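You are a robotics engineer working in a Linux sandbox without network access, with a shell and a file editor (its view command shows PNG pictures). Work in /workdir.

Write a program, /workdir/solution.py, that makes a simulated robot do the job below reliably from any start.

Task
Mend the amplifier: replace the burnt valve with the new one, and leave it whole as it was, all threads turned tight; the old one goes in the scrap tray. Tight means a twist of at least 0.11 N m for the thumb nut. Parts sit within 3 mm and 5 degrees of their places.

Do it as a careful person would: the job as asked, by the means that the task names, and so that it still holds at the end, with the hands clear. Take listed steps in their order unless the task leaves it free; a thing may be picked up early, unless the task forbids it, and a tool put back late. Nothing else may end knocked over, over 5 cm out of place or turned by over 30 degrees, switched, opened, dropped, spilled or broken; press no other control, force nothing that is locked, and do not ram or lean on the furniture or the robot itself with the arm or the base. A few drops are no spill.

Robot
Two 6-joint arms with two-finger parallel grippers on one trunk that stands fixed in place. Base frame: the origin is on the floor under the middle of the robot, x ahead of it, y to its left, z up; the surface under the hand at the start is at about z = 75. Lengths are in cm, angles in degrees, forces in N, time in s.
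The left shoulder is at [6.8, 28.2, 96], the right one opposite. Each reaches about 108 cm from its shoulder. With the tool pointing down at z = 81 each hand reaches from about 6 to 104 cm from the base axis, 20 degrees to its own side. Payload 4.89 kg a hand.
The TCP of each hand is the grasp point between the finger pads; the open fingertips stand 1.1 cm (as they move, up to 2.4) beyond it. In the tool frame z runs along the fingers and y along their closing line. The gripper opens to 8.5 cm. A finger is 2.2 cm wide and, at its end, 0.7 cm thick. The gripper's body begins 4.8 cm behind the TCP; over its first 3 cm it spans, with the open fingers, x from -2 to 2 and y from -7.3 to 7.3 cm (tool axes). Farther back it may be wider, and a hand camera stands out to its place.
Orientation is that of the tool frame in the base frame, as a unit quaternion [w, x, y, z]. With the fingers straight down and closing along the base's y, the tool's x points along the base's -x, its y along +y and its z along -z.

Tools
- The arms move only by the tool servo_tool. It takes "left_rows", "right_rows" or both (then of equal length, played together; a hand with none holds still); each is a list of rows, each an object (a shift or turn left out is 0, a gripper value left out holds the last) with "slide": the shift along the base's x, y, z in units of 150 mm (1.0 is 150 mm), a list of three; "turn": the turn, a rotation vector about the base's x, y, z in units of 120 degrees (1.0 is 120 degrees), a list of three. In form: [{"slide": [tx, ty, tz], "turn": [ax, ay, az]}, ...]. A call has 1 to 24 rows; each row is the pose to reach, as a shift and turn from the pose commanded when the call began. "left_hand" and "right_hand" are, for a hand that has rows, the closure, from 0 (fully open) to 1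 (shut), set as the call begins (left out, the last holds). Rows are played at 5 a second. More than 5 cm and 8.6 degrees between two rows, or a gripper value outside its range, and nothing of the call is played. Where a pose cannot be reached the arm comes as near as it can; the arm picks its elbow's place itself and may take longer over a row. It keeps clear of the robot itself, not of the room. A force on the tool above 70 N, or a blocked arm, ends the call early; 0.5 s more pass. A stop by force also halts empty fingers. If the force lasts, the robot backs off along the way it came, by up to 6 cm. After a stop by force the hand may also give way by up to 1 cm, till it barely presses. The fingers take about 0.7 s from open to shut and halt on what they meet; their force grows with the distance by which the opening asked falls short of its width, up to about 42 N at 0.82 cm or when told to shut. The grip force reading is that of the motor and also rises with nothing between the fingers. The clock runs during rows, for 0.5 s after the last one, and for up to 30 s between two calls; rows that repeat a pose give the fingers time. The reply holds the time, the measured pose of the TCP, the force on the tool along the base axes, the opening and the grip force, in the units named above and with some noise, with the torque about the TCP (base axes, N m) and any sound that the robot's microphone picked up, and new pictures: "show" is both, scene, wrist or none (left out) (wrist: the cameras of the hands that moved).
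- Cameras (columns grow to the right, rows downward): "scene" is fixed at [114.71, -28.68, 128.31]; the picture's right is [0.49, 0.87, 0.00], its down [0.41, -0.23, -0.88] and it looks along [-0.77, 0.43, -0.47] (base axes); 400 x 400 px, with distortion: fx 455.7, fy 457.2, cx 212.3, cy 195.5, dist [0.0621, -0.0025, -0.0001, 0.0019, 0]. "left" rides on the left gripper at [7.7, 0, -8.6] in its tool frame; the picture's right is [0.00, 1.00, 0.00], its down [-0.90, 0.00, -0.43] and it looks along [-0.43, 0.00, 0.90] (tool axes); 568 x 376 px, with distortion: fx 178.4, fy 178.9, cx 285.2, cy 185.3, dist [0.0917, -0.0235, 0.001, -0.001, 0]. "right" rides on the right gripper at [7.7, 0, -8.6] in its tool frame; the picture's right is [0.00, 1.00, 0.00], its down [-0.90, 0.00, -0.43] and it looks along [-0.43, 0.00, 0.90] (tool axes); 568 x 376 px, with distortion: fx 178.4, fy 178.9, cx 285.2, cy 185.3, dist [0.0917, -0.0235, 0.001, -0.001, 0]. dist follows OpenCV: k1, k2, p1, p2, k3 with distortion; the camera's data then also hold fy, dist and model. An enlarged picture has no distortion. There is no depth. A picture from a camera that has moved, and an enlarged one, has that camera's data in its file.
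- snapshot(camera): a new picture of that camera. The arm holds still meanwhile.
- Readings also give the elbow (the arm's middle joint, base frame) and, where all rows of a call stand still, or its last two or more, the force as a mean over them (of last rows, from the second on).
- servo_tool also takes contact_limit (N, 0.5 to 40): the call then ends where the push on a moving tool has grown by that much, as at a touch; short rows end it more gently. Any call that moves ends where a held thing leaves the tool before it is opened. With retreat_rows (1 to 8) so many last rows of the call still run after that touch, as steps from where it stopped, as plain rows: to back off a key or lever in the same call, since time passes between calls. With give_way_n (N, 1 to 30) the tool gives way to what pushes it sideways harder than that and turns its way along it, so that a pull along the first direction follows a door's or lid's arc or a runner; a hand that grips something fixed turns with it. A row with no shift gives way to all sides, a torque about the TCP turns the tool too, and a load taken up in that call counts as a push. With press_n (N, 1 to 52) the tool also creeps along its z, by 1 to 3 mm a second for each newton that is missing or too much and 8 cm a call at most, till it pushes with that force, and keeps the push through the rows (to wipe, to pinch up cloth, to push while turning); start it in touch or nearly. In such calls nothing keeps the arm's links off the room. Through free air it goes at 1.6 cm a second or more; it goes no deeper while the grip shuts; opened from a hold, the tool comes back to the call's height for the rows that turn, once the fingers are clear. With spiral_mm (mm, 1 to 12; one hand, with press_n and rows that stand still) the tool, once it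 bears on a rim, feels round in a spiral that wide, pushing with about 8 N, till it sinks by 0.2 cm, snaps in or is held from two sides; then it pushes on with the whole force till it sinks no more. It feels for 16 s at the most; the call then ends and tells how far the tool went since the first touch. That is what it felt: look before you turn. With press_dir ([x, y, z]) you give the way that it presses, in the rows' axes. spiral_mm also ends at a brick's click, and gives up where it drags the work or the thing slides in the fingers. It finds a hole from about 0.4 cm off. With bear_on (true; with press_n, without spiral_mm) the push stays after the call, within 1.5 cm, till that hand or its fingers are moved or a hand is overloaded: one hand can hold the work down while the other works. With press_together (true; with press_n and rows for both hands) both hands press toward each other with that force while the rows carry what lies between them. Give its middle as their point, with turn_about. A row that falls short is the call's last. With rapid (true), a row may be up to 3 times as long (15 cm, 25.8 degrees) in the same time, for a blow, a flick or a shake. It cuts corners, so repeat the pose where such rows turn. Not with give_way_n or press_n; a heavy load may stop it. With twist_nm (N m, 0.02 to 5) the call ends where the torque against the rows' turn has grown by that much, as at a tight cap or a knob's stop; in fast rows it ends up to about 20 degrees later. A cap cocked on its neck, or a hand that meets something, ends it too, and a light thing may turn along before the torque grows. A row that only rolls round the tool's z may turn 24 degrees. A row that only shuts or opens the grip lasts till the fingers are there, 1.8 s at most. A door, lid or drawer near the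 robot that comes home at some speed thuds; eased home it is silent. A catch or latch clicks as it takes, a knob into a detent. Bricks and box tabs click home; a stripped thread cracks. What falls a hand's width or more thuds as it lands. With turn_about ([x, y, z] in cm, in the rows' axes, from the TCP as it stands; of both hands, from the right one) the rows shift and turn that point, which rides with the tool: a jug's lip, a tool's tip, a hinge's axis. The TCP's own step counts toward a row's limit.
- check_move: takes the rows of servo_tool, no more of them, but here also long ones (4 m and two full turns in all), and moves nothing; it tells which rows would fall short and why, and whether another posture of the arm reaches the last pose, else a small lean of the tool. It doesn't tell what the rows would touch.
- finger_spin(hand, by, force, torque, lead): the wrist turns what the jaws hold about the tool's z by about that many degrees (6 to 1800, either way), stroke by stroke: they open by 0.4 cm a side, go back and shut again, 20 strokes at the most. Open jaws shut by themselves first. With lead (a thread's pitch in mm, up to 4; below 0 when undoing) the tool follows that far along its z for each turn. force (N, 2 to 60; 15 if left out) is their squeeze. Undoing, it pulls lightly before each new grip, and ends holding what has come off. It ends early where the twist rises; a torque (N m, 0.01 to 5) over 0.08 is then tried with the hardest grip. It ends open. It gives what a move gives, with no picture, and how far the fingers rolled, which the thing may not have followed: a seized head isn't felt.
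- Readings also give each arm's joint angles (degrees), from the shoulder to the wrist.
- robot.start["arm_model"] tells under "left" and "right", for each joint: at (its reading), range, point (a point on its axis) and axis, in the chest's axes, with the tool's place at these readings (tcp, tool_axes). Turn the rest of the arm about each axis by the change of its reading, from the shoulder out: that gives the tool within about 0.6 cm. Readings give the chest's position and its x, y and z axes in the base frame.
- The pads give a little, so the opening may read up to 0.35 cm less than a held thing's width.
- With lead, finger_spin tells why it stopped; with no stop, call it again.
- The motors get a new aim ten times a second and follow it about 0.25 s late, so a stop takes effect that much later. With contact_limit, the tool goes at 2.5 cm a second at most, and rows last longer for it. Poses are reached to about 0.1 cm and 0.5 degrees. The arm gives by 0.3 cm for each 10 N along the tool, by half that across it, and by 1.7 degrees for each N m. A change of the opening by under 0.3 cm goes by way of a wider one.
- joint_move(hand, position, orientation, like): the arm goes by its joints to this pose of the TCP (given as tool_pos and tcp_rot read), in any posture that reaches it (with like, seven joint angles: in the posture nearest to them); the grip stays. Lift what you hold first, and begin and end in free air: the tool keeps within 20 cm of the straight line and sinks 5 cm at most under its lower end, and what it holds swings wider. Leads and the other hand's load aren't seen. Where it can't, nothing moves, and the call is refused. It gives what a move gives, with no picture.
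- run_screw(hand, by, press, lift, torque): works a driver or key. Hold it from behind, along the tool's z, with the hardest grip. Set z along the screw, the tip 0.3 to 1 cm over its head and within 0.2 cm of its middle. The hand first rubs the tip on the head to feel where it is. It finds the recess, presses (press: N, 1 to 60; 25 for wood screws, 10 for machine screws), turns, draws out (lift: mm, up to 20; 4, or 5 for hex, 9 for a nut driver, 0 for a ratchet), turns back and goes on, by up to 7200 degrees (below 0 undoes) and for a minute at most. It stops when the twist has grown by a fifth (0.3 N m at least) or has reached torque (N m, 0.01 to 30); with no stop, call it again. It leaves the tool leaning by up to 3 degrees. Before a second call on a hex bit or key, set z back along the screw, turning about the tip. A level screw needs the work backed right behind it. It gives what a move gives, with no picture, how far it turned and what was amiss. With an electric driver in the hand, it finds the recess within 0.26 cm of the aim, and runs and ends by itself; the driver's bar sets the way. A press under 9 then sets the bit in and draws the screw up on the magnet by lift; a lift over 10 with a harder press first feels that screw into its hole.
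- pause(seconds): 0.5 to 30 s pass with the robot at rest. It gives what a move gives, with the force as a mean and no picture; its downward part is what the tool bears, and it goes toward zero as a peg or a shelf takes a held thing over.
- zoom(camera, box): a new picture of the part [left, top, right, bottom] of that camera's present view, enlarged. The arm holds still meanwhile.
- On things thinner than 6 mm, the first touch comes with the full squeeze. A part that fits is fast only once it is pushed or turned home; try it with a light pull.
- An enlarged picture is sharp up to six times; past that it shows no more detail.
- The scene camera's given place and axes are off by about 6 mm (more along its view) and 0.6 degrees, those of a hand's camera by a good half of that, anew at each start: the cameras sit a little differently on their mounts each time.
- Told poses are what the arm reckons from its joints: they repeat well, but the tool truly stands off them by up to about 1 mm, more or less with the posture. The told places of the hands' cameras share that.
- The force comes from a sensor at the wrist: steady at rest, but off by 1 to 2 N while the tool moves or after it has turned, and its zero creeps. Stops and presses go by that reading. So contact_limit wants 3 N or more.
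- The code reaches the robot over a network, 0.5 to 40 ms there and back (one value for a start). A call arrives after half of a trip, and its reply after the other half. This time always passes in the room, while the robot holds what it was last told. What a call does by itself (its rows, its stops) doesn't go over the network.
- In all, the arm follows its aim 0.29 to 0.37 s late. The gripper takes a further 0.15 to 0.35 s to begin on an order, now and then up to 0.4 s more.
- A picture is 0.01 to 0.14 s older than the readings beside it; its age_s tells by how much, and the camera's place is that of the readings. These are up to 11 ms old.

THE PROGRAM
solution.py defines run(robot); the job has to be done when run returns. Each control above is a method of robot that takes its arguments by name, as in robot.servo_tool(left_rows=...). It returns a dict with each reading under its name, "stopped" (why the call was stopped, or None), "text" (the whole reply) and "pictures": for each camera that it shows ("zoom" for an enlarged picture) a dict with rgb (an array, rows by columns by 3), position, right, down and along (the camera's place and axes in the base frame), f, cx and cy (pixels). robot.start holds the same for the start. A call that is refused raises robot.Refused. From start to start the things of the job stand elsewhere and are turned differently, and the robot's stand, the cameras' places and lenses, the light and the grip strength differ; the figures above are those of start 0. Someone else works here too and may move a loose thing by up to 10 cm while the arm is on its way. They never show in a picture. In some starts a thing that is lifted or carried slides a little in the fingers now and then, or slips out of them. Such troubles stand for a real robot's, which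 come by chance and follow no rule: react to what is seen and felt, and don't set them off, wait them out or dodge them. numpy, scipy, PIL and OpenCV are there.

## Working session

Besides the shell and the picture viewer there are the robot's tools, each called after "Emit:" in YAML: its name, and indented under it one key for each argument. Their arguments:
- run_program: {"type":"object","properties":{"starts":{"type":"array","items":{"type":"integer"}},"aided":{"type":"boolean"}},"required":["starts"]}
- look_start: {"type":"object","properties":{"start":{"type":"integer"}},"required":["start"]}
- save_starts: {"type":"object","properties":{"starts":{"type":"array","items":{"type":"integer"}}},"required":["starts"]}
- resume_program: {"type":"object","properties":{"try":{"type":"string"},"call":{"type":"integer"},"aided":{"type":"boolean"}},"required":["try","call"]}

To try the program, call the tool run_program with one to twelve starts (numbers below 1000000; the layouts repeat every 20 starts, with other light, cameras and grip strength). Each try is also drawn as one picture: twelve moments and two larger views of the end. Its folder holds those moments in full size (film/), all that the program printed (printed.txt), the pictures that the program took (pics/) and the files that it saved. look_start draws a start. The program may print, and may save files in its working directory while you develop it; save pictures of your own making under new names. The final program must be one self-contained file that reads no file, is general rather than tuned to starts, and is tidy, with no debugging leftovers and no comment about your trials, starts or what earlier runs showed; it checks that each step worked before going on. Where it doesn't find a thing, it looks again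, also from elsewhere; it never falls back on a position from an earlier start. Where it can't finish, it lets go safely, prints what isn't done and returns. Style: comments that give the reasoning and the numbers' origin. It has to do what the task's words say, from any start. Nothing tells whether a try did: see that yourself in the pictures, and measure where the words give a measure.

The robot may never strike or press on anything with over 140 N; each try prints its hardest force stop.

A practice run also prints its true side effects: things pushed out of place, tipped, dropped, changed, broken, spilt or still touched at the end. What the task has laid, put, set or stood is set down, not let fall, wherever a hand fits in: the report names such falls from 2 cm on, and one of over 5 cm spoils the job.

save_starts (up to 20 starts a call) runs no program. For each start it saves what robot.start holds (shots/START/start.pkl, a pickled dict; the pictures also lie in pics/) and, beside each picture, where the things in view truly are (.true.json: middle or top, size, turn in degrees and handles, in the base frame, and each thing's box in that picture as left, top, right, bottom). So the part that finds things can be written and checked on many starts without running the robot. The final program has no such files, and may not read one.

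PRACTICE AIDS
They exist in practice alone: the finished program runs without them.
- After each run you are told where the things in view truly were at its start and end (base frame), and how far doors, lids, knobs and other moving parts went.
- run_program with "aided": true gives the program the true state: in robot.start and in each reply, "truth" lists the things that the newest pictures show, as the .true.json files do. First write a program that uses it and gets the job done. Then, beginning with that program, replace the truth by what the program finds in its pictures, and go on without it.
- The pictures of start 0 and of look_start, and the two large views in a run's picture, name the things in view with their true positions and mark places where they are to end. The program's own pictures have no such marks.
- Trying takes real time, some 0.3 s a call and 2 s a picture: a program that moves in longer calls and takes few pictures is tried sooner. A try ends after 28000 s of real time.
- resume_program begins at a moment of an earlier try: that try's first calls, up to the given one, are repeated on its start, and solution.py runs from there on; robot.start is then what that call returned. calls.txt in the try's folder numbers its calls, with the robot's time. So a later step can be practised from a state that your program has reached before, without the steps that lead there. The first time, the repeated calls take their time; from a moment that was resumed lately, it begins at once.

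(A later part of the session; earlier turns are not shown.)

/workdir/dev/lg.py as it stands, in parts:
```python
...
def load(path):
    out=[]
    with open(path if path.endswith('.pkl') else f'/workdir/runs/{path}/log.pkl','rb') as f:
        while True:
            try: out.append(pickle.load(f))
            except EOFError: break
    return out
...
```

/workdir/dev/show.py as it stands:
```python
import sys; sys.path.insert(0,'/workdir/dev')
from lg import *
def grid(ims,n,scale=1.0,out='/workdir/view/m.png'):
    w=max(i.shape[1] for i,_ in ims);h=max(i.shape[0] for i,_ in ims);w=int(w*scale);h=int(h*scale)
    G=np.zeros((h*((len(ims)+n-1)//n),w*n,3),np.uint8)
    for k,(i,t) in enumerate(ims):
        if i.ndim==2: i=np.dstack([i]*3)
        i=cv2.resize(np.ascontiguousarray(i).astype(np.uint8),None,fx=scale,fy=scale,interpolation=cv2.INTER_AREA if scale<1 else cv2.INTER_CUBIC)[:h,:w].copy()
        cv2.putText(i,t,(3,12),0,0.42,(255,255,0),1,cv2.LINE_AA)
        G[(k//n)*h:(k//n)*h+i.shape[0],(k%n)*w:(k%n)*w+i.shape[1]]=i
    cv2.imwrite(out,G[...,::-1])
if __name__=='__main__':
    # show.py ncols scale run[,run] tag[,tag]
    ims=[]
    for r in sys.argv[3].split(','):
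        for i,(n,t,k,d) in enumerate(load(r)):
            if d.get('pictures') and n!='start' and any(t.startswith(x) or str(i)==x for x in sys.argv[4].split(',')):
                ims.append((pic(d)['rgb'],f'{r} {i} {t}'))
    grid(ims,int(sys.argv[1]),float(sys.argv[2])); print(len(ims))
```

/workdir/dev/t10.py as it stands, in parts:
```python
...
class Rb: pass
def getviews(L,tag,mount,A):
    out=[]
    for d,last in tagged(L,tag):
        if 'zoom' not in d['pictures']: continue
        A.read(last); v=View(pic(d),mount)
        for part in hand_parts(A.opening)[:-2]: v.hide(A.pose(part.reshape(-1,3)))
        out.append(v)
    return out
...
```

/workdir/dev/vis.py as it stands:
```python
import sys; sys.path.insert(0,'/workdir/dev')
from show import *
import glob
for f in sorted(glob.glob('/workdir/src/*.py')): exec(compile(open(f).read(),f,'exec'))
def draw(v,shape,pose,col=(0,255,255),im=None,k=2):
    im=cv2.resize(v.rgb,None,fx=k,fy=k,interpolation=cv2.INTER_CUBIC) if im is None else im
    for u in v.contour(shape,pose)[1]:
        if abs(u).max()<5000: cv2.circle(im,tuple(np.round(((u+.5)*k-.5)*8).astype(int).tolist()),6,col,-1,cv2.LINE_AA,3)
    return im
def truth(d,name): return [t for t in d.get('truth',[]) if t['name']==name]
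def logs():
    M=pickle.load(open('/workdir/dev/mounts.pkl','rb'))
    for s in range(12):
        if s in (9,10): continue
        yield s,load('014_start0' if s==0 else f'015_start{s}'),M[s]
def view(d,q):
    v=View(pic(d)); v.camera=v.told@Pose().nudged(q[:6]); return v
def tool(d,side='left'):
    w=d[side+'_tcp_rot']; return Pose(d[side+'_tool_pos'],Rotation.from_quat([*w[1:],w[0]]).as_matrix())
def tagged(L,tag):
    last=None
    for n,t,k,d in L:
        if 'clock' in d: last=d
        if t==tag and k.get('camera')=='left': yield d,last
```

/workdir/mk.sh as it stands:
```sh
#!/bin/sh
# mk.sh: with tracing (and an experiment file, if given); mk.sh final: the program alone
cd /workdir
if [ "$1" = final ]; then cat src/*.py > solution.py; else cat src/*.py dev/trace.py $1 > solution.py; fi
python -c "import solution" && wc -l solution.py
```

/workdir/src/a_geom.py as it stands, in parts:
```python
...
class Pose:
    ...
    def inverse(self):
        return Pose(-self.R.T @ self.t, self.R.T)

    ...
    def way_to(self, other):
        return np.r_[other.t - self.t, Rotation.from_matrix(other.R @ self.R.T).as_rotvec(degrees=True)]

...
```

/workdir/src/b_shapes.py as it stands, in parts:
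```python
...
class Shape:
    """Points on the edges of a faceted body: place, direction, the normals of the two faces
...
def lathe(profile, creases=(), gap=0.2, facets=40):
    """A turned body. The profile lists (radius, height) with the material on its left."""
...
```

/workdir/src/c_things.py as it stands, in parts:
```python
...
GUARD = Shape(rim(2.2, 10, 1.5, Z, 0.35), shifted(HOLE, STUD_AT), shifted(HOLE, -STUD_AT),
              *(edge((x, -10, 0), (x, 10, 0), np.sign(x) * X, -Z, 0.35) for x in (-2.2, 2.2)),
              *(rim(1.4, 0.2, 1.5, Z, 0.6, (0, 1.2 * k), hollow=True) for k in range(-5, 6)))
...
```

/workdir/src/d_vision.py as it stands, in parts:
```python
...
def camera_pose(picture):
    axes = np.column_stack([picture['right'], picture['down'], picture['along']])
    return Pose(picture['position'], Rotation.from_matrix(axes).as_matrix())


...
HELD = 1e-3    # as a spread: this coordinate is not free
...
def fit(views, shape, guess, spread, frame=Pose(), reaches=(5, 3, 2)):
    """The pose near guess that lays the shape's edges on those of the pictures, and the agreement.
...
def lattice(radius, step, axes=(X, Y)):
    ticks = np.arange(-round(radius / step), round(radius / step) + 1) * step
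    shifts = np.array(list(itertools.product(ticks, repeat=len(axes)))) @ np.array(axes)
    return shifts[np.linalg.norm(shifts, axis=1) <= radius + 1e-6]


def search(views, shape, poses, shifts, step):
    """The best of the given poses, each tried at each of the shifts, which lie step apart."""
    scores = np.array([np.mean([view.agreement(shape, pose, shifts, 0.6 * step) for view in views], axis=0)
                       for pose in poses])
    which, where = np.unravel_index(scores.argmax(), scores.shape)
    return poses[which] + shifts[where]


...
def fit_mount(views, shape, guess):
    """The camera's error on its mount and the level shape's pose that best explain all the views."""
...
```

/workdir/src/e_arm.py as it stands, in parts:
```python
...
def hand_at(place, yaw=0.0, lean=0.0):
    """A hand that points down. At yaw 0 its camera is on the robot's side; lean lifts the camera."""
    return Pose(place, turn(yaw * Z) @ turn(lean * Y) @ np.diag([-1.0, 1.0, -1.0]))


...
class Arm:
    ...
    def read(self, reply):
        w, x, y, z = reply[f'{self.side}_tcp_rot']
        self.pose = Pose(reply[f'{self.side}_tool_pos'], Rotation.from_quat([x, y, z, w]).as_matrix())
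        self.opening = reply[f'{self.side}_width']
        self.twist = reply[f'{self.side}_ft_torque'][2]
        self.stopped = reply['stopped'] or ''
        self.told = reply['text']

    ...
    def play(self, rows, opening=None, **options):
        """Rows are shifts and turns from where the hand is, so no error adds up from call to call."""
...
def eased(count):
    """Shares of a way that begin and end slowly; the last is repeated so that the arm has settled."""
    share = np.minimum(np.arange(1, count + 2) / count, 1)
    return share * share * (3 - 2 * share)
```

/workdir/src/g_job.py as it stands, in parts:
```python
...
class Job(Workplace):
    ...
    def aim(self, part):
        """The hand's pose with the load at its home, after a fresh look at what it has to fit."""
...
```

```bash
cd /workdir && wc -l runs/017_start0/events.txt && sed -n 1,75p runs/017_start0/events.txt | cut -c1-190
```

```text
651 runs/017_start0/events.txt
   0    0.0 retire 
   1    3.3 retire 
  11   18.8 scan 1.3s [60.50 13.50 86.50 y0.0 t0.0] [61.00 15.50 86.50 y0.0 t0.0]
  11   18.8 calibrate [60.50 13.50 86.50 y0.0 t0.0]
  24   37.5 = [61.04 12.98 86.54 y-0.1 t0.0]
  24   37.5 survey 
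  48   67.1 find scrap tray 
  48   67.1  scan 0.9s [65.04 -7.02 75.04 y-90.0 t0.0] [65.04 -2.52 75.04 y-90.0 t0.0] [65.04 -9.02 75.04 y-90.0 t0.0] [79.54 2.48 75.04 y-60.0 t0.0]
  48   67.1  inspect scrap tray [65.04 -7.02 75.04 y-90.0 t0.0]
  56   80.4   fit [65.07 -7.04 74.98 y-90.1 t0.8] 0.82
  56   80.4   fit [65.04 -7.05 74.98 y-90.2 t0.0] 0.82
  56   80.4  = True [65.04 -7.05 74.98 y-90.2 t0.0] ERR scrap tray [ 0.04 -0.05 -0.02] tilt 0.0/0
  56   80.4 find new valve 
  56   80.4  scan 28.2s [58.74 28.48 75.04 y0.0 t0.0] [65.04 29.98 80.37 y180.0 t180.0] [77.13 15.24 76.08 y-12.0 t90.0] [78.54 15.28 80.37 y180.0 t180.0]
  56   80.4  inspect new valve [58.74 28.48 75.04 y0.0 t0.0]
  64  120.3   fit [58.81 28.47 75.03 y-1.4 t0.1] 0.84
  64  120.3   fit [58.81 28.46 75.03 y-1.6 t0.0] 0.84
  64  120.3  = True [58.81 28.46 75.03 y-1.6 t0.0] ERR new valve [ 0.11 -0.04  0.08] tilt 0.0/0
  64  120.3 take left nut
  64  120.3  best  left nut 
  64  120.3  = [61.06 21.48 90.64 y180.0 t180.0]
  67  126.3  glance left nut
  68  126.3   fit [61.09 21.49 88.04 y-0.1 t0.0] 0.74
  68  126.3  =  [61.09 21.49 88.04 y-0.1 t0.0] ERR left nut [ 0.09 -0.01  0.08] tilt 0.0/0
  70  129.2  glance left nut
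  71  129.2   fit [61.09 21.50 88.04 y-0.1 t0.0] 0.73
  71  129.2  =  [61.09 21.50 88.04 y-0.1 t0.0] ERR left nut [0.09 0.   0.08] tilt 0.0/0
  72  130.2  unscrew left nut
  73  198.7   ! finger_spin  [] pos [60.94, 21.48, 91.01] F [1.6, 1.7, -1.1] T -0.01 w 3.26
  74  262.1   ! finger_spin  [] pos [61.09, 21.45, 91.26] F [1.0, 1.6, -1.2] T -0.02 w 3.26
  75  324.1   ! finger_spin it has come off its thread and is still held [] pos [60.98, 21.54, 91.91] F [1.4, 1.8, -2.0] T -0.03 w 2.21
  76  325.3 check_hold 
  77  325.3  fit [0.10 -0.06 2.82 y-40.3 t179.4] 0.70
  77  325.3  fit [0.39 -0.04 1.54 y-47.4 t140.6] 0.84
  77  325.3 = held [0.39 -0.04 1.54 y-47.4 t140.6] slant 39.4 ERR left nut [ 0.67 -0.48  1.2 ] tilt 39.1/1
  77  325.3 park left nut
  77  325.3  best  left nut
  77  325.3  = [57.12 37.86 75.99 y-45.0 t140.6]
  77  325.3  set_down [57.12 37.86 75.99 y-45.0 t140.6]
  80  335.9   ! servo_tool stopped in row 10 (left hand): the force on the tool changed by as muc [] pos [57.19, 37.86, 77.94] F [0.1, -0.1, 0.1] T 0.02 w 2.21
  80  335.9  set_down RAISED the left nut did not come down where it should
  80  335.9 park RAISED the left nut did not come down where it should
  80  335.9 withdraw 
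  82  339.0 check_hold 
  83  339.0  fit [0.39 -0.05 1.50 y-47.4 t140.6] 0.83
  83  339.0  fit [0.50 -0.05 1.62 y-45.1 t147.1] 0.79
  83  339.0 = held [0.39 -0.05 1.50 y-47.4 t140.6] slant 39.4 ERR left nut [-0.06  0.19  1.47] tilt 0.4/36
  83  339.0 park left nut
  83  339.0  best  left nut
  83  339.0  = [61.12 39.84 75.96 y-45.0 t140.6]
  83  339.0  set_down [61.12 39.84 75.96 y-45.0 t140.6]
  86  348.4   ! servo_tool stopped in row 10 (left hand): the force on the tool changed by as muc [] pos [61.2, 39.76, 77.93] F [0.2, -0.5, 0.0] T 0.01 w 2.21
  86  348.4  set_down RAISED the left nut did not come down where it should
  86  348.4 park RAISED the left nut did not come down where it should
  86  348.4 withdraw 
  88  351.4 check_hold 
  89  351.4  fit [0.39 -0.05 1.49 y-47.4 t140.6] 0.76
  89  351.4  fit [0.46 -0.05 1.65 y-45.1 t147.1] 0.78
  89  351.4 = held [0.39 -0.05 1.49 y-47.4 t140.6] slant 39.4 ERR left nut [-0.09  0.14  1.56] tilt 0.8/35
  89  351.4 park left nut
  89  351.4  best  left nut
  89  351.4  = [66.13 40.83 75.95 y-45.0 t140.6]
  89  351.4  set_down [66.13 40.83 75.95 y-45.0 t140.6]
  92  361.0   ! servo_tool stopped in row 10 (left hand): the force on the tool changed by as muc [] pos [66.15, 40.83, 77.91] F [0.1, -0.2, 0.0] T 0.02 w 2.21
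  92  361.0  set_down RAISED the left nut did not come down where it should
  92  361.0 park RAISED the left nut did not come down where it should
  92  361.0 withdraw 
  94  364.0 check_hold 
  95  364.0  fit [0.39 -0.06 1.48 y-47.4 t140.6] 0.72
  95  364.0  fit [0.34 -0.06 1.54 y-47.4 t140.7] 0.72
  95  364.0 = held [0.39 -0.06 1.48 y-47.4 t140.6] slant 39.4 ERR left nut [-0.09  0.16  1.46] tilt 0.2/33
  95  364.0 park left nut
  95  364.0  best  left nut
  95  364.0  = [56.13 43.82 75.95 y-45.0 t140.6]
  95  364.0  set_down [56.13 43.82 75.95 y-45.0 t140.6]
```

```bash
cd /workdir && python - <<'E'
import sys; sys.path.insert(0,'dev')
from lg import *
L=load('017_start0')
for i in (73,74,75): print([l for l in L[i][3]['text'].split('\n') if not l.startswith(('left_','right_','chest','left j','right j'))],[(t['centre'],t['yaw']) for t in L[i][3]['truth'] if t['name']=='thumb nut'])
E
grep -n "take guard" runs/017_start0/events.txt; awk '/take guard/{c++} c==1' runs/017_start0/events.txt | grep -v " fit \| best \|glance\|set_down" | cut -c1-170 | sed 's/servo_tool stopped in row//; s/(left hand): the force on the tool changed by as mu//' | head -120
```

```text
['clock: 198.7', 'fingers rolled: -860.0', 'strokes: 6'] [([61.0, 21.5, 88.9], 49.0), ([61.0, 4.5, 88.7], -90.0)]
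['clock: 262.1', 'fingers rolled: -720.0', 'strokes: 5'] [([61.0, 21.5, 89.1], 48.0), ([61.0, 4.5, 88.7], -90.0)]
['clock: 324.1', 'fingers rolled: -720.0', 'strokes: 5', 'stopped: it has come off its thread and is still held'] [([61.0, 21.5, 89.7], 47.0), ([61.0, 4.5, 88.7], -90.0)]
225: 201  787.6 take guard
356: 369 1066.9 take guard
 201  787.6 take guard
 201  787.6  = [61.04 12.98 88.94 y89.9 t180.0]
 205  795.5  =  [60.95 13.00 86.54 y-0.1 t0.0] ERR guard [-0.05 -0.    0.09] tilt 0.0/0
 208  798.5  =  [60.98 12.95 86.54 y-0.1 t0.0] ERR guard [-0.02 -0.05  0.09] tilt 0.0/0
 212  803.4 check_hold 
 213  803.4 = held [-0.01 -0.06 2.47 y90.3 t179.4] slant -0.4 ERR guard [-0.04 -0.05  0.09] tilt 0.2/1
 213  803.4 park guard
 213  803.4  = [56.08 63.00 77.50 y90.1 t179.4]
 218  820.9   !  12 c [] pos [56.13, 63.04, 77.51] F [-0.2, -0.3, 0.1] T 0.03 w 4.39
 220  824.3 take can
 220  824.3  = [61.04 12.98 86.24 y105.0 t180.0]
 224  833.4  =  [61.01 12.98 79.24 y-0.1 t0.0] ERR can [ 0.01 -0.02  0.05] tilt 0.0/0
 227  837.0  =  [61.02 12.94 79.24 y-0.1 t0.0] ERR can [ 0.02 -0.06  0.05] tilt 0.0/0
 230  842.9  ! servo_tool  ['heard: pop'] pos [61.02, 12.95, 93.2] F [0.3, 0.0, -0.8] T -0.02 w 2.92
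 231  844.2 check_hold 
 232  844.2 = held [-0.02 -0.00 7.03 y105.1 t179.7] slant -0.1 ERR can [ 0.05 -0.06  0.05] tilt 0.1/0
 232  844.2 park can
 232  844.2  = [53.01 12.98 82.07 y165.0 t179.9]
 237  858.1   !  11 c [] pos [52.99, 13.01, 82.06] F [-0.3, 0.1, 0.8] T 0.0 w 2.92
 239  861.2 discard burnt valve
 239  861.2  take burnt valve
 239  861.2   = [61.04 12.98 84.69 y105.0 t180.0]
 243  867.5   =  [61.05 12.93 79.34 y-0.1 t0.0] ERR burnt valve [ 0.05 -0.07 -0.01] tilt 0.0/0
 246  870.8   =  [61.04 12.92 79.34 y-0.1 t0.0] ERR burnt valve [ 0.04 -0.08 -0.01] tilt 0.0/0
 249  875.8   ! servo_tool  ['heard: pop'] pos [61.04, 12.94, 90.03] F [-0.1, 0.2, -0.5] T -0.02 w 2.04
 250  877.2  check_hold 
 251  877.2  = held [-0.02 0.03 5.38 y104.8 t179.8] slant -0.1 ERR burnt valve [ 0.03 -0.1   0.08] tilt 0.0/0
 251  877.2  inspect scrap tray [65.04 -7.05 74.98 y-90.2 t0.0]
 260  888.8  = True [65.03 -7.04 75.01 y-90.1 t0.0] ERR scrap tray [ 0.03 -0.04  0.01] tilt 0.0/0
 260  888.8  = [62.76 -7.02 79.23 y-0.0 t123.0]
 265  903.9  =  [65.00 -6.99 75.01 y-90.0 t0.0] ERR scrap tray [-0.    0.01  0.01] tilt 0.0/0
 270  918.7   !  16 c [] pos [62.71, -7.0, 78.82] F [0.6, 0.0, 0.6] T -0.01 w 2.04
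 272  922.0  find burnt valve
 280  932.4   scan 2.7s [67.64 -7.00 76.45 y180.0 t90.0] [75.80 -8.08 76.08 y48.0 t90.0] [65.31 3.50 80.23 y0.0 t90.0] [61.08 3.80 84.52 y180.0 t180.0]
 280  932.4   inspect burnt valve [67.64 -7.00 76.45 y180.0 t90.0]
 288  943.8   = True [67.57 -6.93 76.39 y-101.8 t88.5] ERR burnt valve [ 0.02 -0.01 -0.03] tilt 88.5/90
 288  943.8 take new valve
 288  943.8  = [58.81 28.46 80.38 y165.0 t180.0]
 292  954.9  =  [58.82 28.45 75.03 y-1.6 t0.0] ERR new valve [ 0.12 -0.05  0.08] tilt 0.0/0
 295  958.3  =  [58.82 28.42 75.03 y-1.6 t0.0] ERR new valve [ 0.12 -0.08  0.08] tilt 0.0/0
 299  965.3 check_hold 
 300  965.3 = held [-0.01 0.02 5.29 y166.9 t179.7] slant -0.1 ERR new valve [ 0.11 -0.06  0.08] tilt 0.0/0
 300  965.3 seat new valve 0.50 18 
 300  965.3  = [61.04 13.01 84.63 y106.8 t179.7]
 300  965.3  sight  [0. 0. 0.] 4.80 [61.04 13.01 84.63 y106.8 t179.7]
 302  968.5  = [61.05 13.03 75.04]
 303  970.0  check_hold 
 304  970.0  = held [-0.01 0.01 5.36 y166.9 t179.7] slant -0.1 ERR new valve [ 0.01 -0.13 -0.01] tilt 0.2/0
 307  980.7  !  19 c ['heard: snap'] pos [61.07, 13.04, 84.67] F [0.1, -0.2, 0.3] T 0.01 w 2.0
 308  982.1 confirm new valve
 309  983.8  inspect new valve [61.05 13.03 79.34 y-0.1 t0.0]
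 318  993.4  = True [61.06 13.03 79.44 y-0.9 t0.0] ERR new valve [0.06 0.03 0.09] tilt 0.0/1
 318  993.4 take can
 318  993.4  = [53.04 12.99 82.04 y165.0 t180.0]
 322 1002.1  =  [53.00 13.00 75.04 y59.9 t0.2] ERR can [0.1  0.02 0.05] tilt 0.2/0
 325 1005.5  =  [53.01 12.99 75.04 y59.9 t0.2] ERR can [0.11 0.01 0.05] tilt 0.2/0
 329 1013.1 check_hold 
 330 1013.1 = held [0.01 -0.00 6.91 y105.1 t179.7] slant -0.1 ERR can [0.03 0.01 0.04] tilt 0.2/0
 330 1013.1 seat can 0.80 8 
 330 1013.1  = [61.03 13.03 86.15 y90.0 t179.7]
 330 1013.1  sight  [0. 0. 0.] 7 [61.03 13.03 86.15 y90.0 t179.7]
 333 1016.8  = [61.05 13.02 75.04]
 334 1018.1  check_hold 
 335 1018.1  = held [0.01 0.01 7.01 y105.1 t179.7] slant -0.1 ERR can [ 0.01 -0.13  0.05] tilt 0.2/0
 338 1026.9  !  11 c [] pos [60.98, 13.04, 87.0] F [0.4, 0.1, 0.3] T -0.02 w 2.92
 342 1032.1  !  10 c [] pos [61.21, 13.04, 87.0] F [0.3, -0.5, 0.6] T 0.01 w 2.92
 346 1037.4  !  10 c [] pos [61.16, 13.15, 86.99] F [0.2, 0.0, 1.1] T 0.02 w 2.92
 350 1042.7  !  11 c [] pos [60.97, 13.15, 87.0] F [-0.2, 0.3, 0.9] T 0.01 w 2.92
 354 1048.0  !  10 c [] pos [60.83, 12.98, 86.98] F [0.6, -0.1, 0.5] T 0.0 w 2.92
 358 1054.6  !  17 c ['heard: snap'] pos [60.97, 12.94, 86.19] F [0.6, -0.3, 1.3] T -0.01 w 2.
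 359 1056.0 confirm can
 360 1057.5  inspect can [61.05 13.02 79.24 y-0.1 t0.0]
 369 1066.9  = True [61.01 13.00 79.25 y-0.2 t0.0] ERR can [0.01 0.   0.06] tilt 0.0/0
```

```bash
cd /workdir && cat > dev/ev.sh <<'E'
#!/bin/sh
# ev.sh run from to [exclude-regex]
awk -v a=$2 -v b=$3 '$1>=a && $1<=b' /workdir/runs/$1/events.txt | sed 's/servo_tool stopped in row//; s/(left hand): the force on the tool changed by as m[uch]*//; s/  */ /g' | grep -v -E "${4:-^$}" | cut -c1-170
E
chmod +x dev/ev.sh; dev/ev.sh 017_start0 213 335 'best|park|set_down|take|inspect|glance|!' | grep -B2 "= held" | grep -v '^--' | head -24;  dev/ev.sh 017_start0 369 410 'best|set_down|glance'
```

```text
 213 803.4 fit [-0.01 -0.06 2.47 y90.3 t179.4] 0.82
 213 803.4 fit [-0.00 -0.05 2.47 y90.3 t179.3] 0.82
 213 803.4 = held [-0.01 -0.06 2.47 y90.3 t179.4] slant -0.4 ERR guard [-0.04 -0.05 0.09] tilt 0.2/1
 232 844.2 fit [-0.02 -0.00 7.03 y105.1 t179.7] 0.82
 232 844.2 fit [0.00 -0.00 7.02 y105.1 t179.7] 0.82
 232 844.2 = held [-0.02 -0.00 7.03 y105.1 t179.7] slant -0.1 ERR can [ 0.05 -0.06 0.05] tilt 0.1/0
 251 877.2 fit [-0.02 0.03 5.38 y104.8 t179.8] 0.85
 251 877.2 fit [0.03 0.03 5.28 y104.8 t179.7] 0.87
 251 877.2 = held [-0.02 0.03 5.38 y104.8 t179.8] slant -0.1 ERR burnt valve [ 0.03 -0.1 0.08] tilt 0.0/0
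 300 965.3 fit [-0.01 0.02 5.29 y166.9 t179.7] 0.83
 300 965.3 fit [0.05 0.02 5.17 y166.9 t179.7] 0.83
 300 965.3 = held [-0.01 0.02 5.29 y166.9 t179.7] slant -0.1 ERR new valve [ 0.11 -0.06 0.08] tilt 0.0/0
 304 970.0 fit [-0.01 0.01 5.36 y166.9 t179.7] 0.62
 304 970.0 fit [0.05 0.01 5.22 y166.9 t179.7] 0.65
 304 970.0 = held [-0.01 0.01 5.36 y166.9 t179.7] slant -0.1 ERR new valve [ 0.01 -0.13 -0.01] tilt 0.2/0
 330 1013.1 fit [0.01 -0.00 6.91 y105.1 t179.7] 0.85
 330 1013.1 fit [0.03 -0.00 6.92 y105.1 t179.6] 0.85
 330 1013.1 = held [0.01 -0.00 6.91 y105.1 t179.7] slant -0.1 ERR can [0.03 0.01 0.04] tilt 0.2/0
 335 1018.1 fit [0.01 0.01 7.01 y105.1 t179.7] 0.84
 335 1018.1 fit [0.11 0.00 6.95 y105.1 t179.5] 0.88
 335 1018.1 = held [0.01 0.01 7.01 y105.1 t179.7] slant -0.1 ERR can [ 0.01 -0.13 0.05] tilt 0.2/0
 369 1066.9 fit [61.03 13.00 79.25 y0.0 t0.2] 0.78
 369 1066.9 fit [61.01 13.00 79.25 y-0.2 t0.0] 0.78
 369 1066.9 = True [61.01 13.00 79.25 y-0.2 t0.0] ERR can [0.01 0. 0.06] tilt 0.0/0
 369 1066.9 take guard
 369 1066.9 = [56.04 62.98 77.44 y-90.1 t180.0]
 374 1081.4 fit [56.20 63.05 75.04 y0.2 t0.0] 0.97
 374 1081.4 = [56.20 63.05 75.04 y0.2 t0.0] ERR guard [0.1 0.05 0.09] tilt 0.0/0
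 377 1084.3 fit [56.21 63.07 75.04 y0.2 t0.0] 0.96
 377 1084.3 = [56.21 63.07 75.04 y0.2 t0.0] ERR guard [0.11 0.07 0.09] tilt 0.0/0
 381 1090.5 check_hold 
 382 1090.5 fit [0.01 -0.06 2.55 y-90.1 t179.8] 0.81
 382 1090.5 fit [0.11 -0.06 2.47 y-90.1 t179.7] 0.89
 382 1090.5 = held [0.01 -0.06 2.55 y-90.1 t179.8] slant -0.2 ERR guard [ 0.09 0.11 -0.06] tilt 0.0/0
 382 1090.5 seat guard 1.20 4 
 382 1090.5 = [60.99 13.02 89.09 y-90.2 t179.8]
 382 1090.5 sight [0. 8.5 0. ] 13.50 [60.99 13.02 89.09 y-90.2 t179.8]
 384 1094.9 fit [60.59 21.62 75.04 y-0.1 t0.0] 0.55
 384 1094.9 = [60.59 21.62 75.04]
 384 1094.9 sight [-0. -8.5 -0. ] 13.50 [60.99 13.02 89.09 y-90.2 t179.8]
 386 1097.2 fit [61.10 4.52 75.04 y-0.1 t0.0] 0.67
 386 1097.2 = [61.1 4.52 75.04]
 387 1098.7 check_hold 
 388 1098.7 fit [0.01 -0.06 2.53 y-90.1 t179.8] 0.72
 388 1098.7 fit [0.13 -0.05 2.43 y-90.1 t179.8] 0.83
 388 1098.7 = held [0.13 -0.05 2.43 y-90.1 t179.8] slant -0.2 ERR guard [0.05 0.02 0.03] tilt 0.1/0
 391 1104.4 ! 8 [] pos [60.8, 13.19, 90.12] F [0.2, 0.1, 0.5] T 0.01 w 4.39
 395 1109.0 ! 7 [] pos [61.01, 13.17, 90.21] F [0.0, -0.5, 0.0] T 0.02 w 4.39
 399 1113.6 ! 7 [] pos [60.88, 13.31, 90.2] F [-0.6, 0.0, 1.7] T 0.06 w 4.39
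 403 1118.5 ! 8 [] pos [60.74, 13.22, 90.13] F [0.1, -0.7, 0.2] T 0.02 w 4.39
 407 1123.3 ! 8 [] pos [60.67, 13.24, 90.15] F [0.4, -0.1, -0.1] T -0.02 w 4.39
```

```bash
cd /workdir/dev && cat > t12.py <<'E'
from vis import *
np.set_printoptions(suppress=True,linewidth=200,precision=3)
L=load(sys.argv[1]); s=L[0][3]; C=tool(s).inverse()@camera_pose(s['pictures']['left'])
last=None; cmd=tool(s)
for i,(n,t,k,d) in enumerate(L[:int(sys.argv[3])]):
    if 'clock' in d: last=d
    show=i>=int(sys.argv[2])
    if n=='zoom' and show:
        T=camera_pose(d['pictures']['zoom'])@C.inverse(); print(i,t[-22:],'zoom tool',T.t,'minus reply',tool(last).way_to(T))
    if n=='servo_tool' and 'left_rows' in k and show:
        r=k['left_rows'][-1]; print(i,t[-22:],len(k['left_rows']),k.get('contact_limit'),'asked',np.array(r['slide'])*15,'went',tool(d).t-tool(prev).t,'at',tool(d).t,'yaw %.2f tilt %.2f'%(tool(d).yaw,180-tool(d).tilt))
    if 'clock' in d: prev=d
E
python t12.py 017_start0 319 346
```

```text
319 take:can 9 None asked [0. 0. 0.] went [-0.01  0.   -0.07] at [61.07 13.   93.52] yaw 167.60 tilt 0.00
320 take:can 5 None asked [-8.028 -0.011  0.016] went [-7.99  0.01  0.04] at [53.08 13.01 93.56] yaw 164.83 tilt 0.23
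321 take:can 16 3.5 asked [-0.038 -0.021 -7.893] went [-0.06  0.01 -7.87] at [53.02 13.02 85.69] yaw 165.07 tilt 0.11
322 take:can/glance:can zoom tool [53.02  13.037 85.737] minus reply [-0.     0.017  0.047  0.041  0.053  0.032]
323 take:can 2 None asked [-0.015  0.004 -0.023] went [ 0.03  0.01 -0.09] at [53.05 13.03 85.6 ] yaw 165.07 tilt 0.36
324 take:can 8 3.5 asked [-0.045 -0.006 -3.558] went [-0.05 -0.06 -3.5 ] at [53.   12.97 82.1 ] yaw 164.60 tilt 0.11
325 take:can/glance:can zoom tool [52.999 12.983 82.124] minus reply [-0.001  0.013  0.024  0.044  0.078 -0.001]
326 take:can 1 3.5 asked [ 0.015  0.044 -0.058] went [0. 0. 0.] at [53.   12.97 82.1 ] yaw 165.07 tilt 0.11
327 take:can 1 None asked [0. 0. 0.] went [ 0.   -0.01 -0.09] at [53.   12.96 82.01] yaw 165.07 tilt 0.11
328 take:can 15 25 asked [0.   0.   7.02] went [-0.08  0.02  7.02] at [52.92 12.98 89.03] yaw 165.07 tilt 0.11
329 take:can 5 None asked [0.    0.    8.974] went [0.01 0.02 9.01] at [52.93 13.   98.04] yaw 165.07 tilt 0.11
330 check_hold zoom tool [52.947 13.039 98.094] minus reply [0.017 0.039 0.054 0.045 0.076 0.042]
331 seat:can/sight 6 None asked [0. 0. 0.] went [ 0.02  0.01 -0.03] at [52.95 13.01 98.01] yaw 92.11 tilt 0.00
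332 seat:can/sight 5 None asked [ 8.106 -4.979 -0.061] went [ 8.12 -4.94 -0.06] at [61.07  8.07 97.95] yaw 90.16 tilt 0.41
333 seat:can/sight zoom tool [61.086  8.122 97.989] minus reply [ 0.016  0.052  0.039  0.094 -0.106  0.018]
334 seat:can 3 None asked [-0.044  4.95  -0.001] went [-0.12  4.9   0.  ] at [60.95 12.97 97.95] yaw 90.16 tilt 0.51
335 seat:can/check_hold zoom tool [60.996 13.025 97.976] minus reply [ 0.046  0.055  0.026  0.195 -0.028  0.018]
336 seat:can 2 None asked [0.061 0.05  0.   ] went [ 0.15  0.03 -0.03] at [61.1  13.   97.92] yaw 90.16 tilt 0.16
337 seat:can 21 3.5 asked [ -0.089   0.02  -10.475] went [ -0.11   0.07 -10.44] at [60.99 13.07 87.48] yaw 90.16 tilt 0.51
338 seat:can 19 8 asked [ 0.021 -0.05  -1.875] went [-0.01 -0.03 -0.48] at [60.98 13.04 87.  ] yaw 90.16 tilt 0.51
339 seat:can 1 15 asked [0.    0.    0.445] went [-0.01  0.    0.39] at [60.97 13.04 87.39] yaw 90.16 tilt 0.51
340 seat:can 2 None asked [ 0.191 -0.02   0.055] went [ 0.24 -0.01  0.1 ] at [61.21 13.03 87.49] yaw 90.16 tilt 0.16
341 seat:can 1 3.5 asked [-0.049 -0.01  -0.045] went [-0.03 -0.1   0.01] at [61.18 12.93 87.5 ] yaw 90.16 tilt 0.51
342 seat:can 19 8 asked [-0.019  0.09  -1.895] went [ 0.03  0.11 -0.5 ] at [61.21 13.04 87.  ] yaw 90.16 tilt 0.51
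343 seat:can 1 15 asked [0.    0.    0.445] went [-0.02 -0.02  0.4 ] at [61.19 13.02 87.4 ] yaw 90.16 tilt 0.51
344 seat:can 2 None asked [-0.104  0.13   0.045] went [-0.17  0.1   0.08] at [61.02 13.12 87.48] yaw 90.16 tilt 0.51
345 seat:can 1 3.5 asked [ 0.066  0.03  -0.035] went [0.07 0.06 0.01] at [61.09 13.18 87.49] yaw 90.16 tilt 0.11
```

```bash
cd /workdir && cat > dev/x2.py <<'E'
def experiment(robot):
    np.set_printoptions(suppress=True, linewidth=200, precision=2)
    W = Job(robot); L, R = W.arms
    robot.pause(seconds=2); L.read(robot.pause(seconds=1)); aim = L.pose
    print('start drift', W.arms[0].pose.way_to(Arm(robot, 'left').pose))
    def go(goal, n, ease=True, **kw):
        nonlocal aim
        way = aim.way_to(goal)
        L.play(np.outer(eased(n) if ease else np.arange(1, n + 1) / n, way), **kw); aim = goal
        out = [aim.way_to(L.pose)]
        for k in range(3):
            L.read(robot.pause(seconds=0.7)); out.append(aim.way_to(L.pose))
        print(np.round(way[:3], 2), ' '.join(f'{o[:3]}{np.linalg.norm(o[3:]):.2f}' for o in out))
    P = hand_at([72, 22, 100], -90)
    go(P, 20); go(P + 5 * Y, 2); go(P, 2); go(P + 5 * Y, 5); go(P, 5); go(P + -6 * Z, 12, False, contact_limit=4)
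    P = P + -6 * Z
    for s in (0.15 * X, -0.15 * X, 0.15 * Y, -0.15 * Y, 0 * Y): go(P + s, 1)
    go(P + -1.5 * Z, 15, False, contact_limit=4)
E
./mk.sh dev/x2.py
```

```text
1269 solution.py
```

Emit:
run_program:
  starts: [0]

```text
start 0: the program ran to its end; ended at 71 s after 50 calls; force stops 0; side effects: none; picture: runs/018_start0/film.png
truly, at the start (base frame, cm): valve guard middle [61.0, 13.0, 87.2], turned -90.0 degrees; new valve middle [58.7, 28.5, 77.8], turned -166.0 degrees; power valve middle [61.0, 17.4, 83.1], turned -90.0 degrees; power valve middle [61.0, 8.6, 83.1], turned -90.0 degrees; screening can middle [61.0, 13.0, 82.7], turned -90.0 degrees; thumb nut middle [61.0, 21.5, 88.7], turned -90.0 degrees; thumb nut middle [61.0, 4.5, 88.7], turned -90.0 degrees; burnt valve middle [61.0, 13.0, 82.2], turned -90.0 degrees; scrap top [65.0, -7.0, 75.4], turned -90.0 degrees; valve holder middle [65.0, 30.0, 76.2], turned -90.0 degrees; scrap tray middle [65.0, -7.0, 76.4], turned -90.0 degrees; amplifier middle [64.0, 13.0, 81.9], turned -90.0 degrees; marker middle [75.8, 34.9, 75.7], turned -86.0 degrees; charger switch middle [80.7, 28.6, 78.0], turned to -12.0 degrees (shut -12.0, open 12.0); drive middle [81.8, 44.0, 80.8], turned -90.0 degrees; guitar pick middle [76.9, -6.9, 75.1], turned -90.0 degrees
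truly, at the end (base frame, cm): valve guard middle [61.0, 13.0, 87.2], turned -90.0 degrees; new valve middle [58.7, 28.5, 77.8], turned -166.0 degrees; power valve middle [61.0, 17.4, 83.1], turned -90.0 degrees; power valve middle [61.0, 8.6, 83.1], turned -90.0 degrees; screening can middle [61.0, 13.0, 82.7], turned -90.0 degrees; thumb nut middle [61.0, 21.5, 88.7], turned -90.0 degrees; thumb nut middle [61.0, 4.5, 88.7], turned -90.0 degrees; burnt valve middle [61.0, 13.0, 82.2], turned -90.0 degrees; scrap top [65.0, -7.0, 75.4], turned -90.0 degrees; charger switch middle [80.7, 28.6, 78.0], turned to -12.0 degrees (shut -12.0, open 12.0); amplifier middle [64.0, 13.0, 81.9], turned -90.0 degrees; second spring contact middle [83.5, 24.0, 77.6], slid to -0.0 (shut 0.0, open 0.4); battery middle [81.0, 18.3, 75.7], turned -82.0 degrees; valve holder middle [65.0, 30.0, 76.2], turned -90.0 degrees; battery middle [80.0, 15.0, 75.7], turned -104.0 degrees; battery charger middle [84.2, 26.0, 76.5], turned -90.0 degrees
truly, parts that move: charger switch turns from -12 (shut) to 12 (open) degrees: -12 at the start, -12 to -12 on the way, -12 at the end; second spring contact slides from 0 (shut) to 4 (open) mm: -0 at the start, -0 to -0 on the way, -0 at the end
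start drift [0. 0. 0. 0. 0. 0.]
[ 17.58  -9.22 -12.2 ] [-0.02  0.   -0.04]0.20 [-0.02  0.01 -0.03]0.20 [-0.02  0.01 -0.04]0.20 [-0.02  0.01 -0.04]0.20
[0. 5. 0.] [ 0.02  0.01 -0.03]0.20 [ 0.02 -0.02 -0.03]0.20 [ 0.02 -0.01 -0.02]0.20 [ 0.02 -0.02 -0.03]0.20
[ 0. -5.  0.] [-0.02 -0.02 -0.04]0.23 [-0.01  0.01 -0.04]0.20 [-0.01  0.01 -0.04]0.20 [-0.01  0.01 -0.04]0.20
[0. 5. 0.] [ 0.    0.   -0.03]0.20 [ 0.    0.01 -0.03]0.20 [ 0.    0.01 -0.03]0.20 [ 0.    0.01 -0.03]0.20
[ 0. -5.  0.] [ 0.03  0.02 -0.01]0.20 [ 0.02  0.01 -0.01]0.20 [ 0.02  0.01 -0.01]0.20 [0.03 0.01 0.  ]0.20
[ 0.  0. -6.] [0.03 0.   0.02]0.20 [0.04 0.   0.03]0.20 [0.04 0.   0.03]0.20 [0.04 0.   0.03]0.20
[0.15 0.   0.  ] [ 0.03  0.03 -0.09]0.20 [ 0.02  0.02 -0.08]0.20 [ 0.02  0.02 -0.08]0.20 [ 0.02  0.02 -0.08]0.20
[-0.3  0.   0. ] [-0.01 -0.04  0.01]0.20 [-0.01 -0.03  0.  ]0.20 [-0.01 -0.03  0.  ]0.20 [-0.01 -0.03  0.  ]0.20
[0.15 0.15 0.  ] [-0.1  -0.02  0.  ]0.20 [-0.1  -0.02  0.01]0.20 [-0.1  -0.02  0.  ]0.20 [-0.1  -0.02  0.  ]0.20
[ 0.  -0.3  0. ] [ 0.02 -0.03 -0.08]0.20 [ 0.01 -0.02 -0.08]0.20 [ 0.01 -0.02 -0.08]0.20 [ 0.01 -0.02 -0.08]0.20
[0.   0.15 0.  ] [-0.03 -0.02 -0.07]0.20 [-0.04 -0.02 -0.08]0.20 [-0.04 -0.02 -0.08]0.20 [-0.04 -0.02 -0.08]0.20
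[ 0.   0.  -1.5] [-0.01 -0.05  0.  ]0.20 [-0.01 -0.05  0.01]0.20 [-0.01 -0.05  0.01]0.20 [-0.01 -0.05  0.01]0.20
```

```bash
cd /workdir/dev && python show.py 4 0.7 017_start0 384,386,302,333,77,280,288,284
```

```text
7
```

View /workdir/view/m.png

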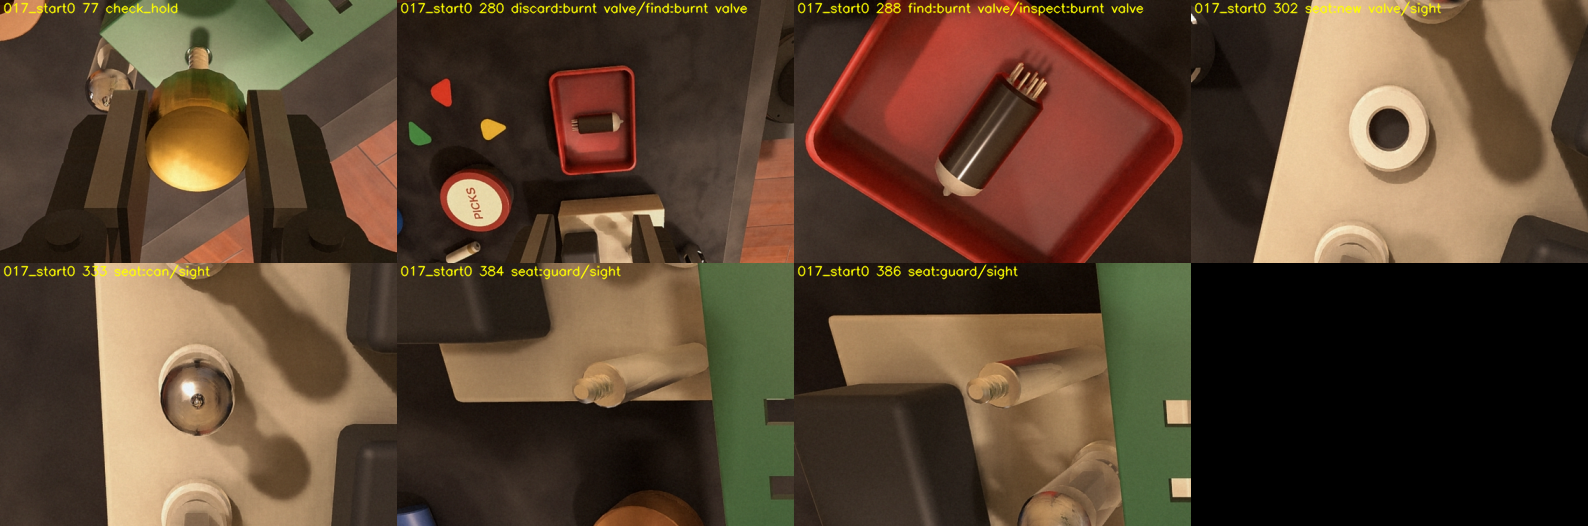

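```bash
cd /workdir/dev && cat > t13.py <<'E'
from vis import *
from t10 import getviews,Rb
np.set_printoptions(suppress=True,linewidth=200,precision=2)
L=load('017_start0'); r=Rb(); r.start=L[0][3]; r.start['pictures']={c:pic(r.start,c) for c in ('left','right')}; A=Arm(r,'left')
m,g,a=fit_mount(getviews(L,'calibrate',None,A),GUARD,Pose([61,13,86.5]))
V=getviews(L,'seat:guard/sight',m,A)[:2]
P=[Pose([61.03,21.5,75.04]),Pose([61.03,4.5,75.04])]
best=[]
for r0 in (.45,.5,.55,.6,.65):
  for z0 in (12.5,12.6,12.7,12.8,12.9):
    sh=Shape(lathe([(r0,9),(r0,z0),(0.25,z0),(0.25,13.68),(0.16,13.89),(0,13.89)],creases=[1],gap=.1))
    res=[fit([v],sh,search([v],sh,[p],lattice(.6,.03),.03),(.1,.1,HELD,HELD,HELD,HELD),reaches=(3,2)) for v,p in zip(V,P)]
    best.append((np.mean([a for p,a in res]),r0,z0,[p.t for p,a in res],sh,res))
best.sort(key=lambda b:-b[0])
for b in best[:4]: print(b[:4])
sh,res=best[0][4:]
grid([(draw(v,sh,p)[150:600,300:1000],'') for v,(p,a) in zip(V,res)],2,1)
E
python t13.py
```

```text
(np.float64(0.6409610173072793), 0.5, 12.5, [array([61.08, 21.52, 75.04]), array([61.1 ,  4.52, 75.04])])
(np.float64(0.6259308345153376), 0.5, 12.7, [array([61.02, 21.5 , 75.04]), array([61.03,  4.5 , 75.04])])
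(np.float64(0.6166275411220682), 0.5, 12.6, [array([61.04, 21.51, 75.04]), array([61.06,  4.51, 75.04])])
(np.float64(0.5932055502150689), 0.5, 12.8, [array([60.99, 21.49, 75.04]), array([61.  ,  4.5 , 75.04])])
```

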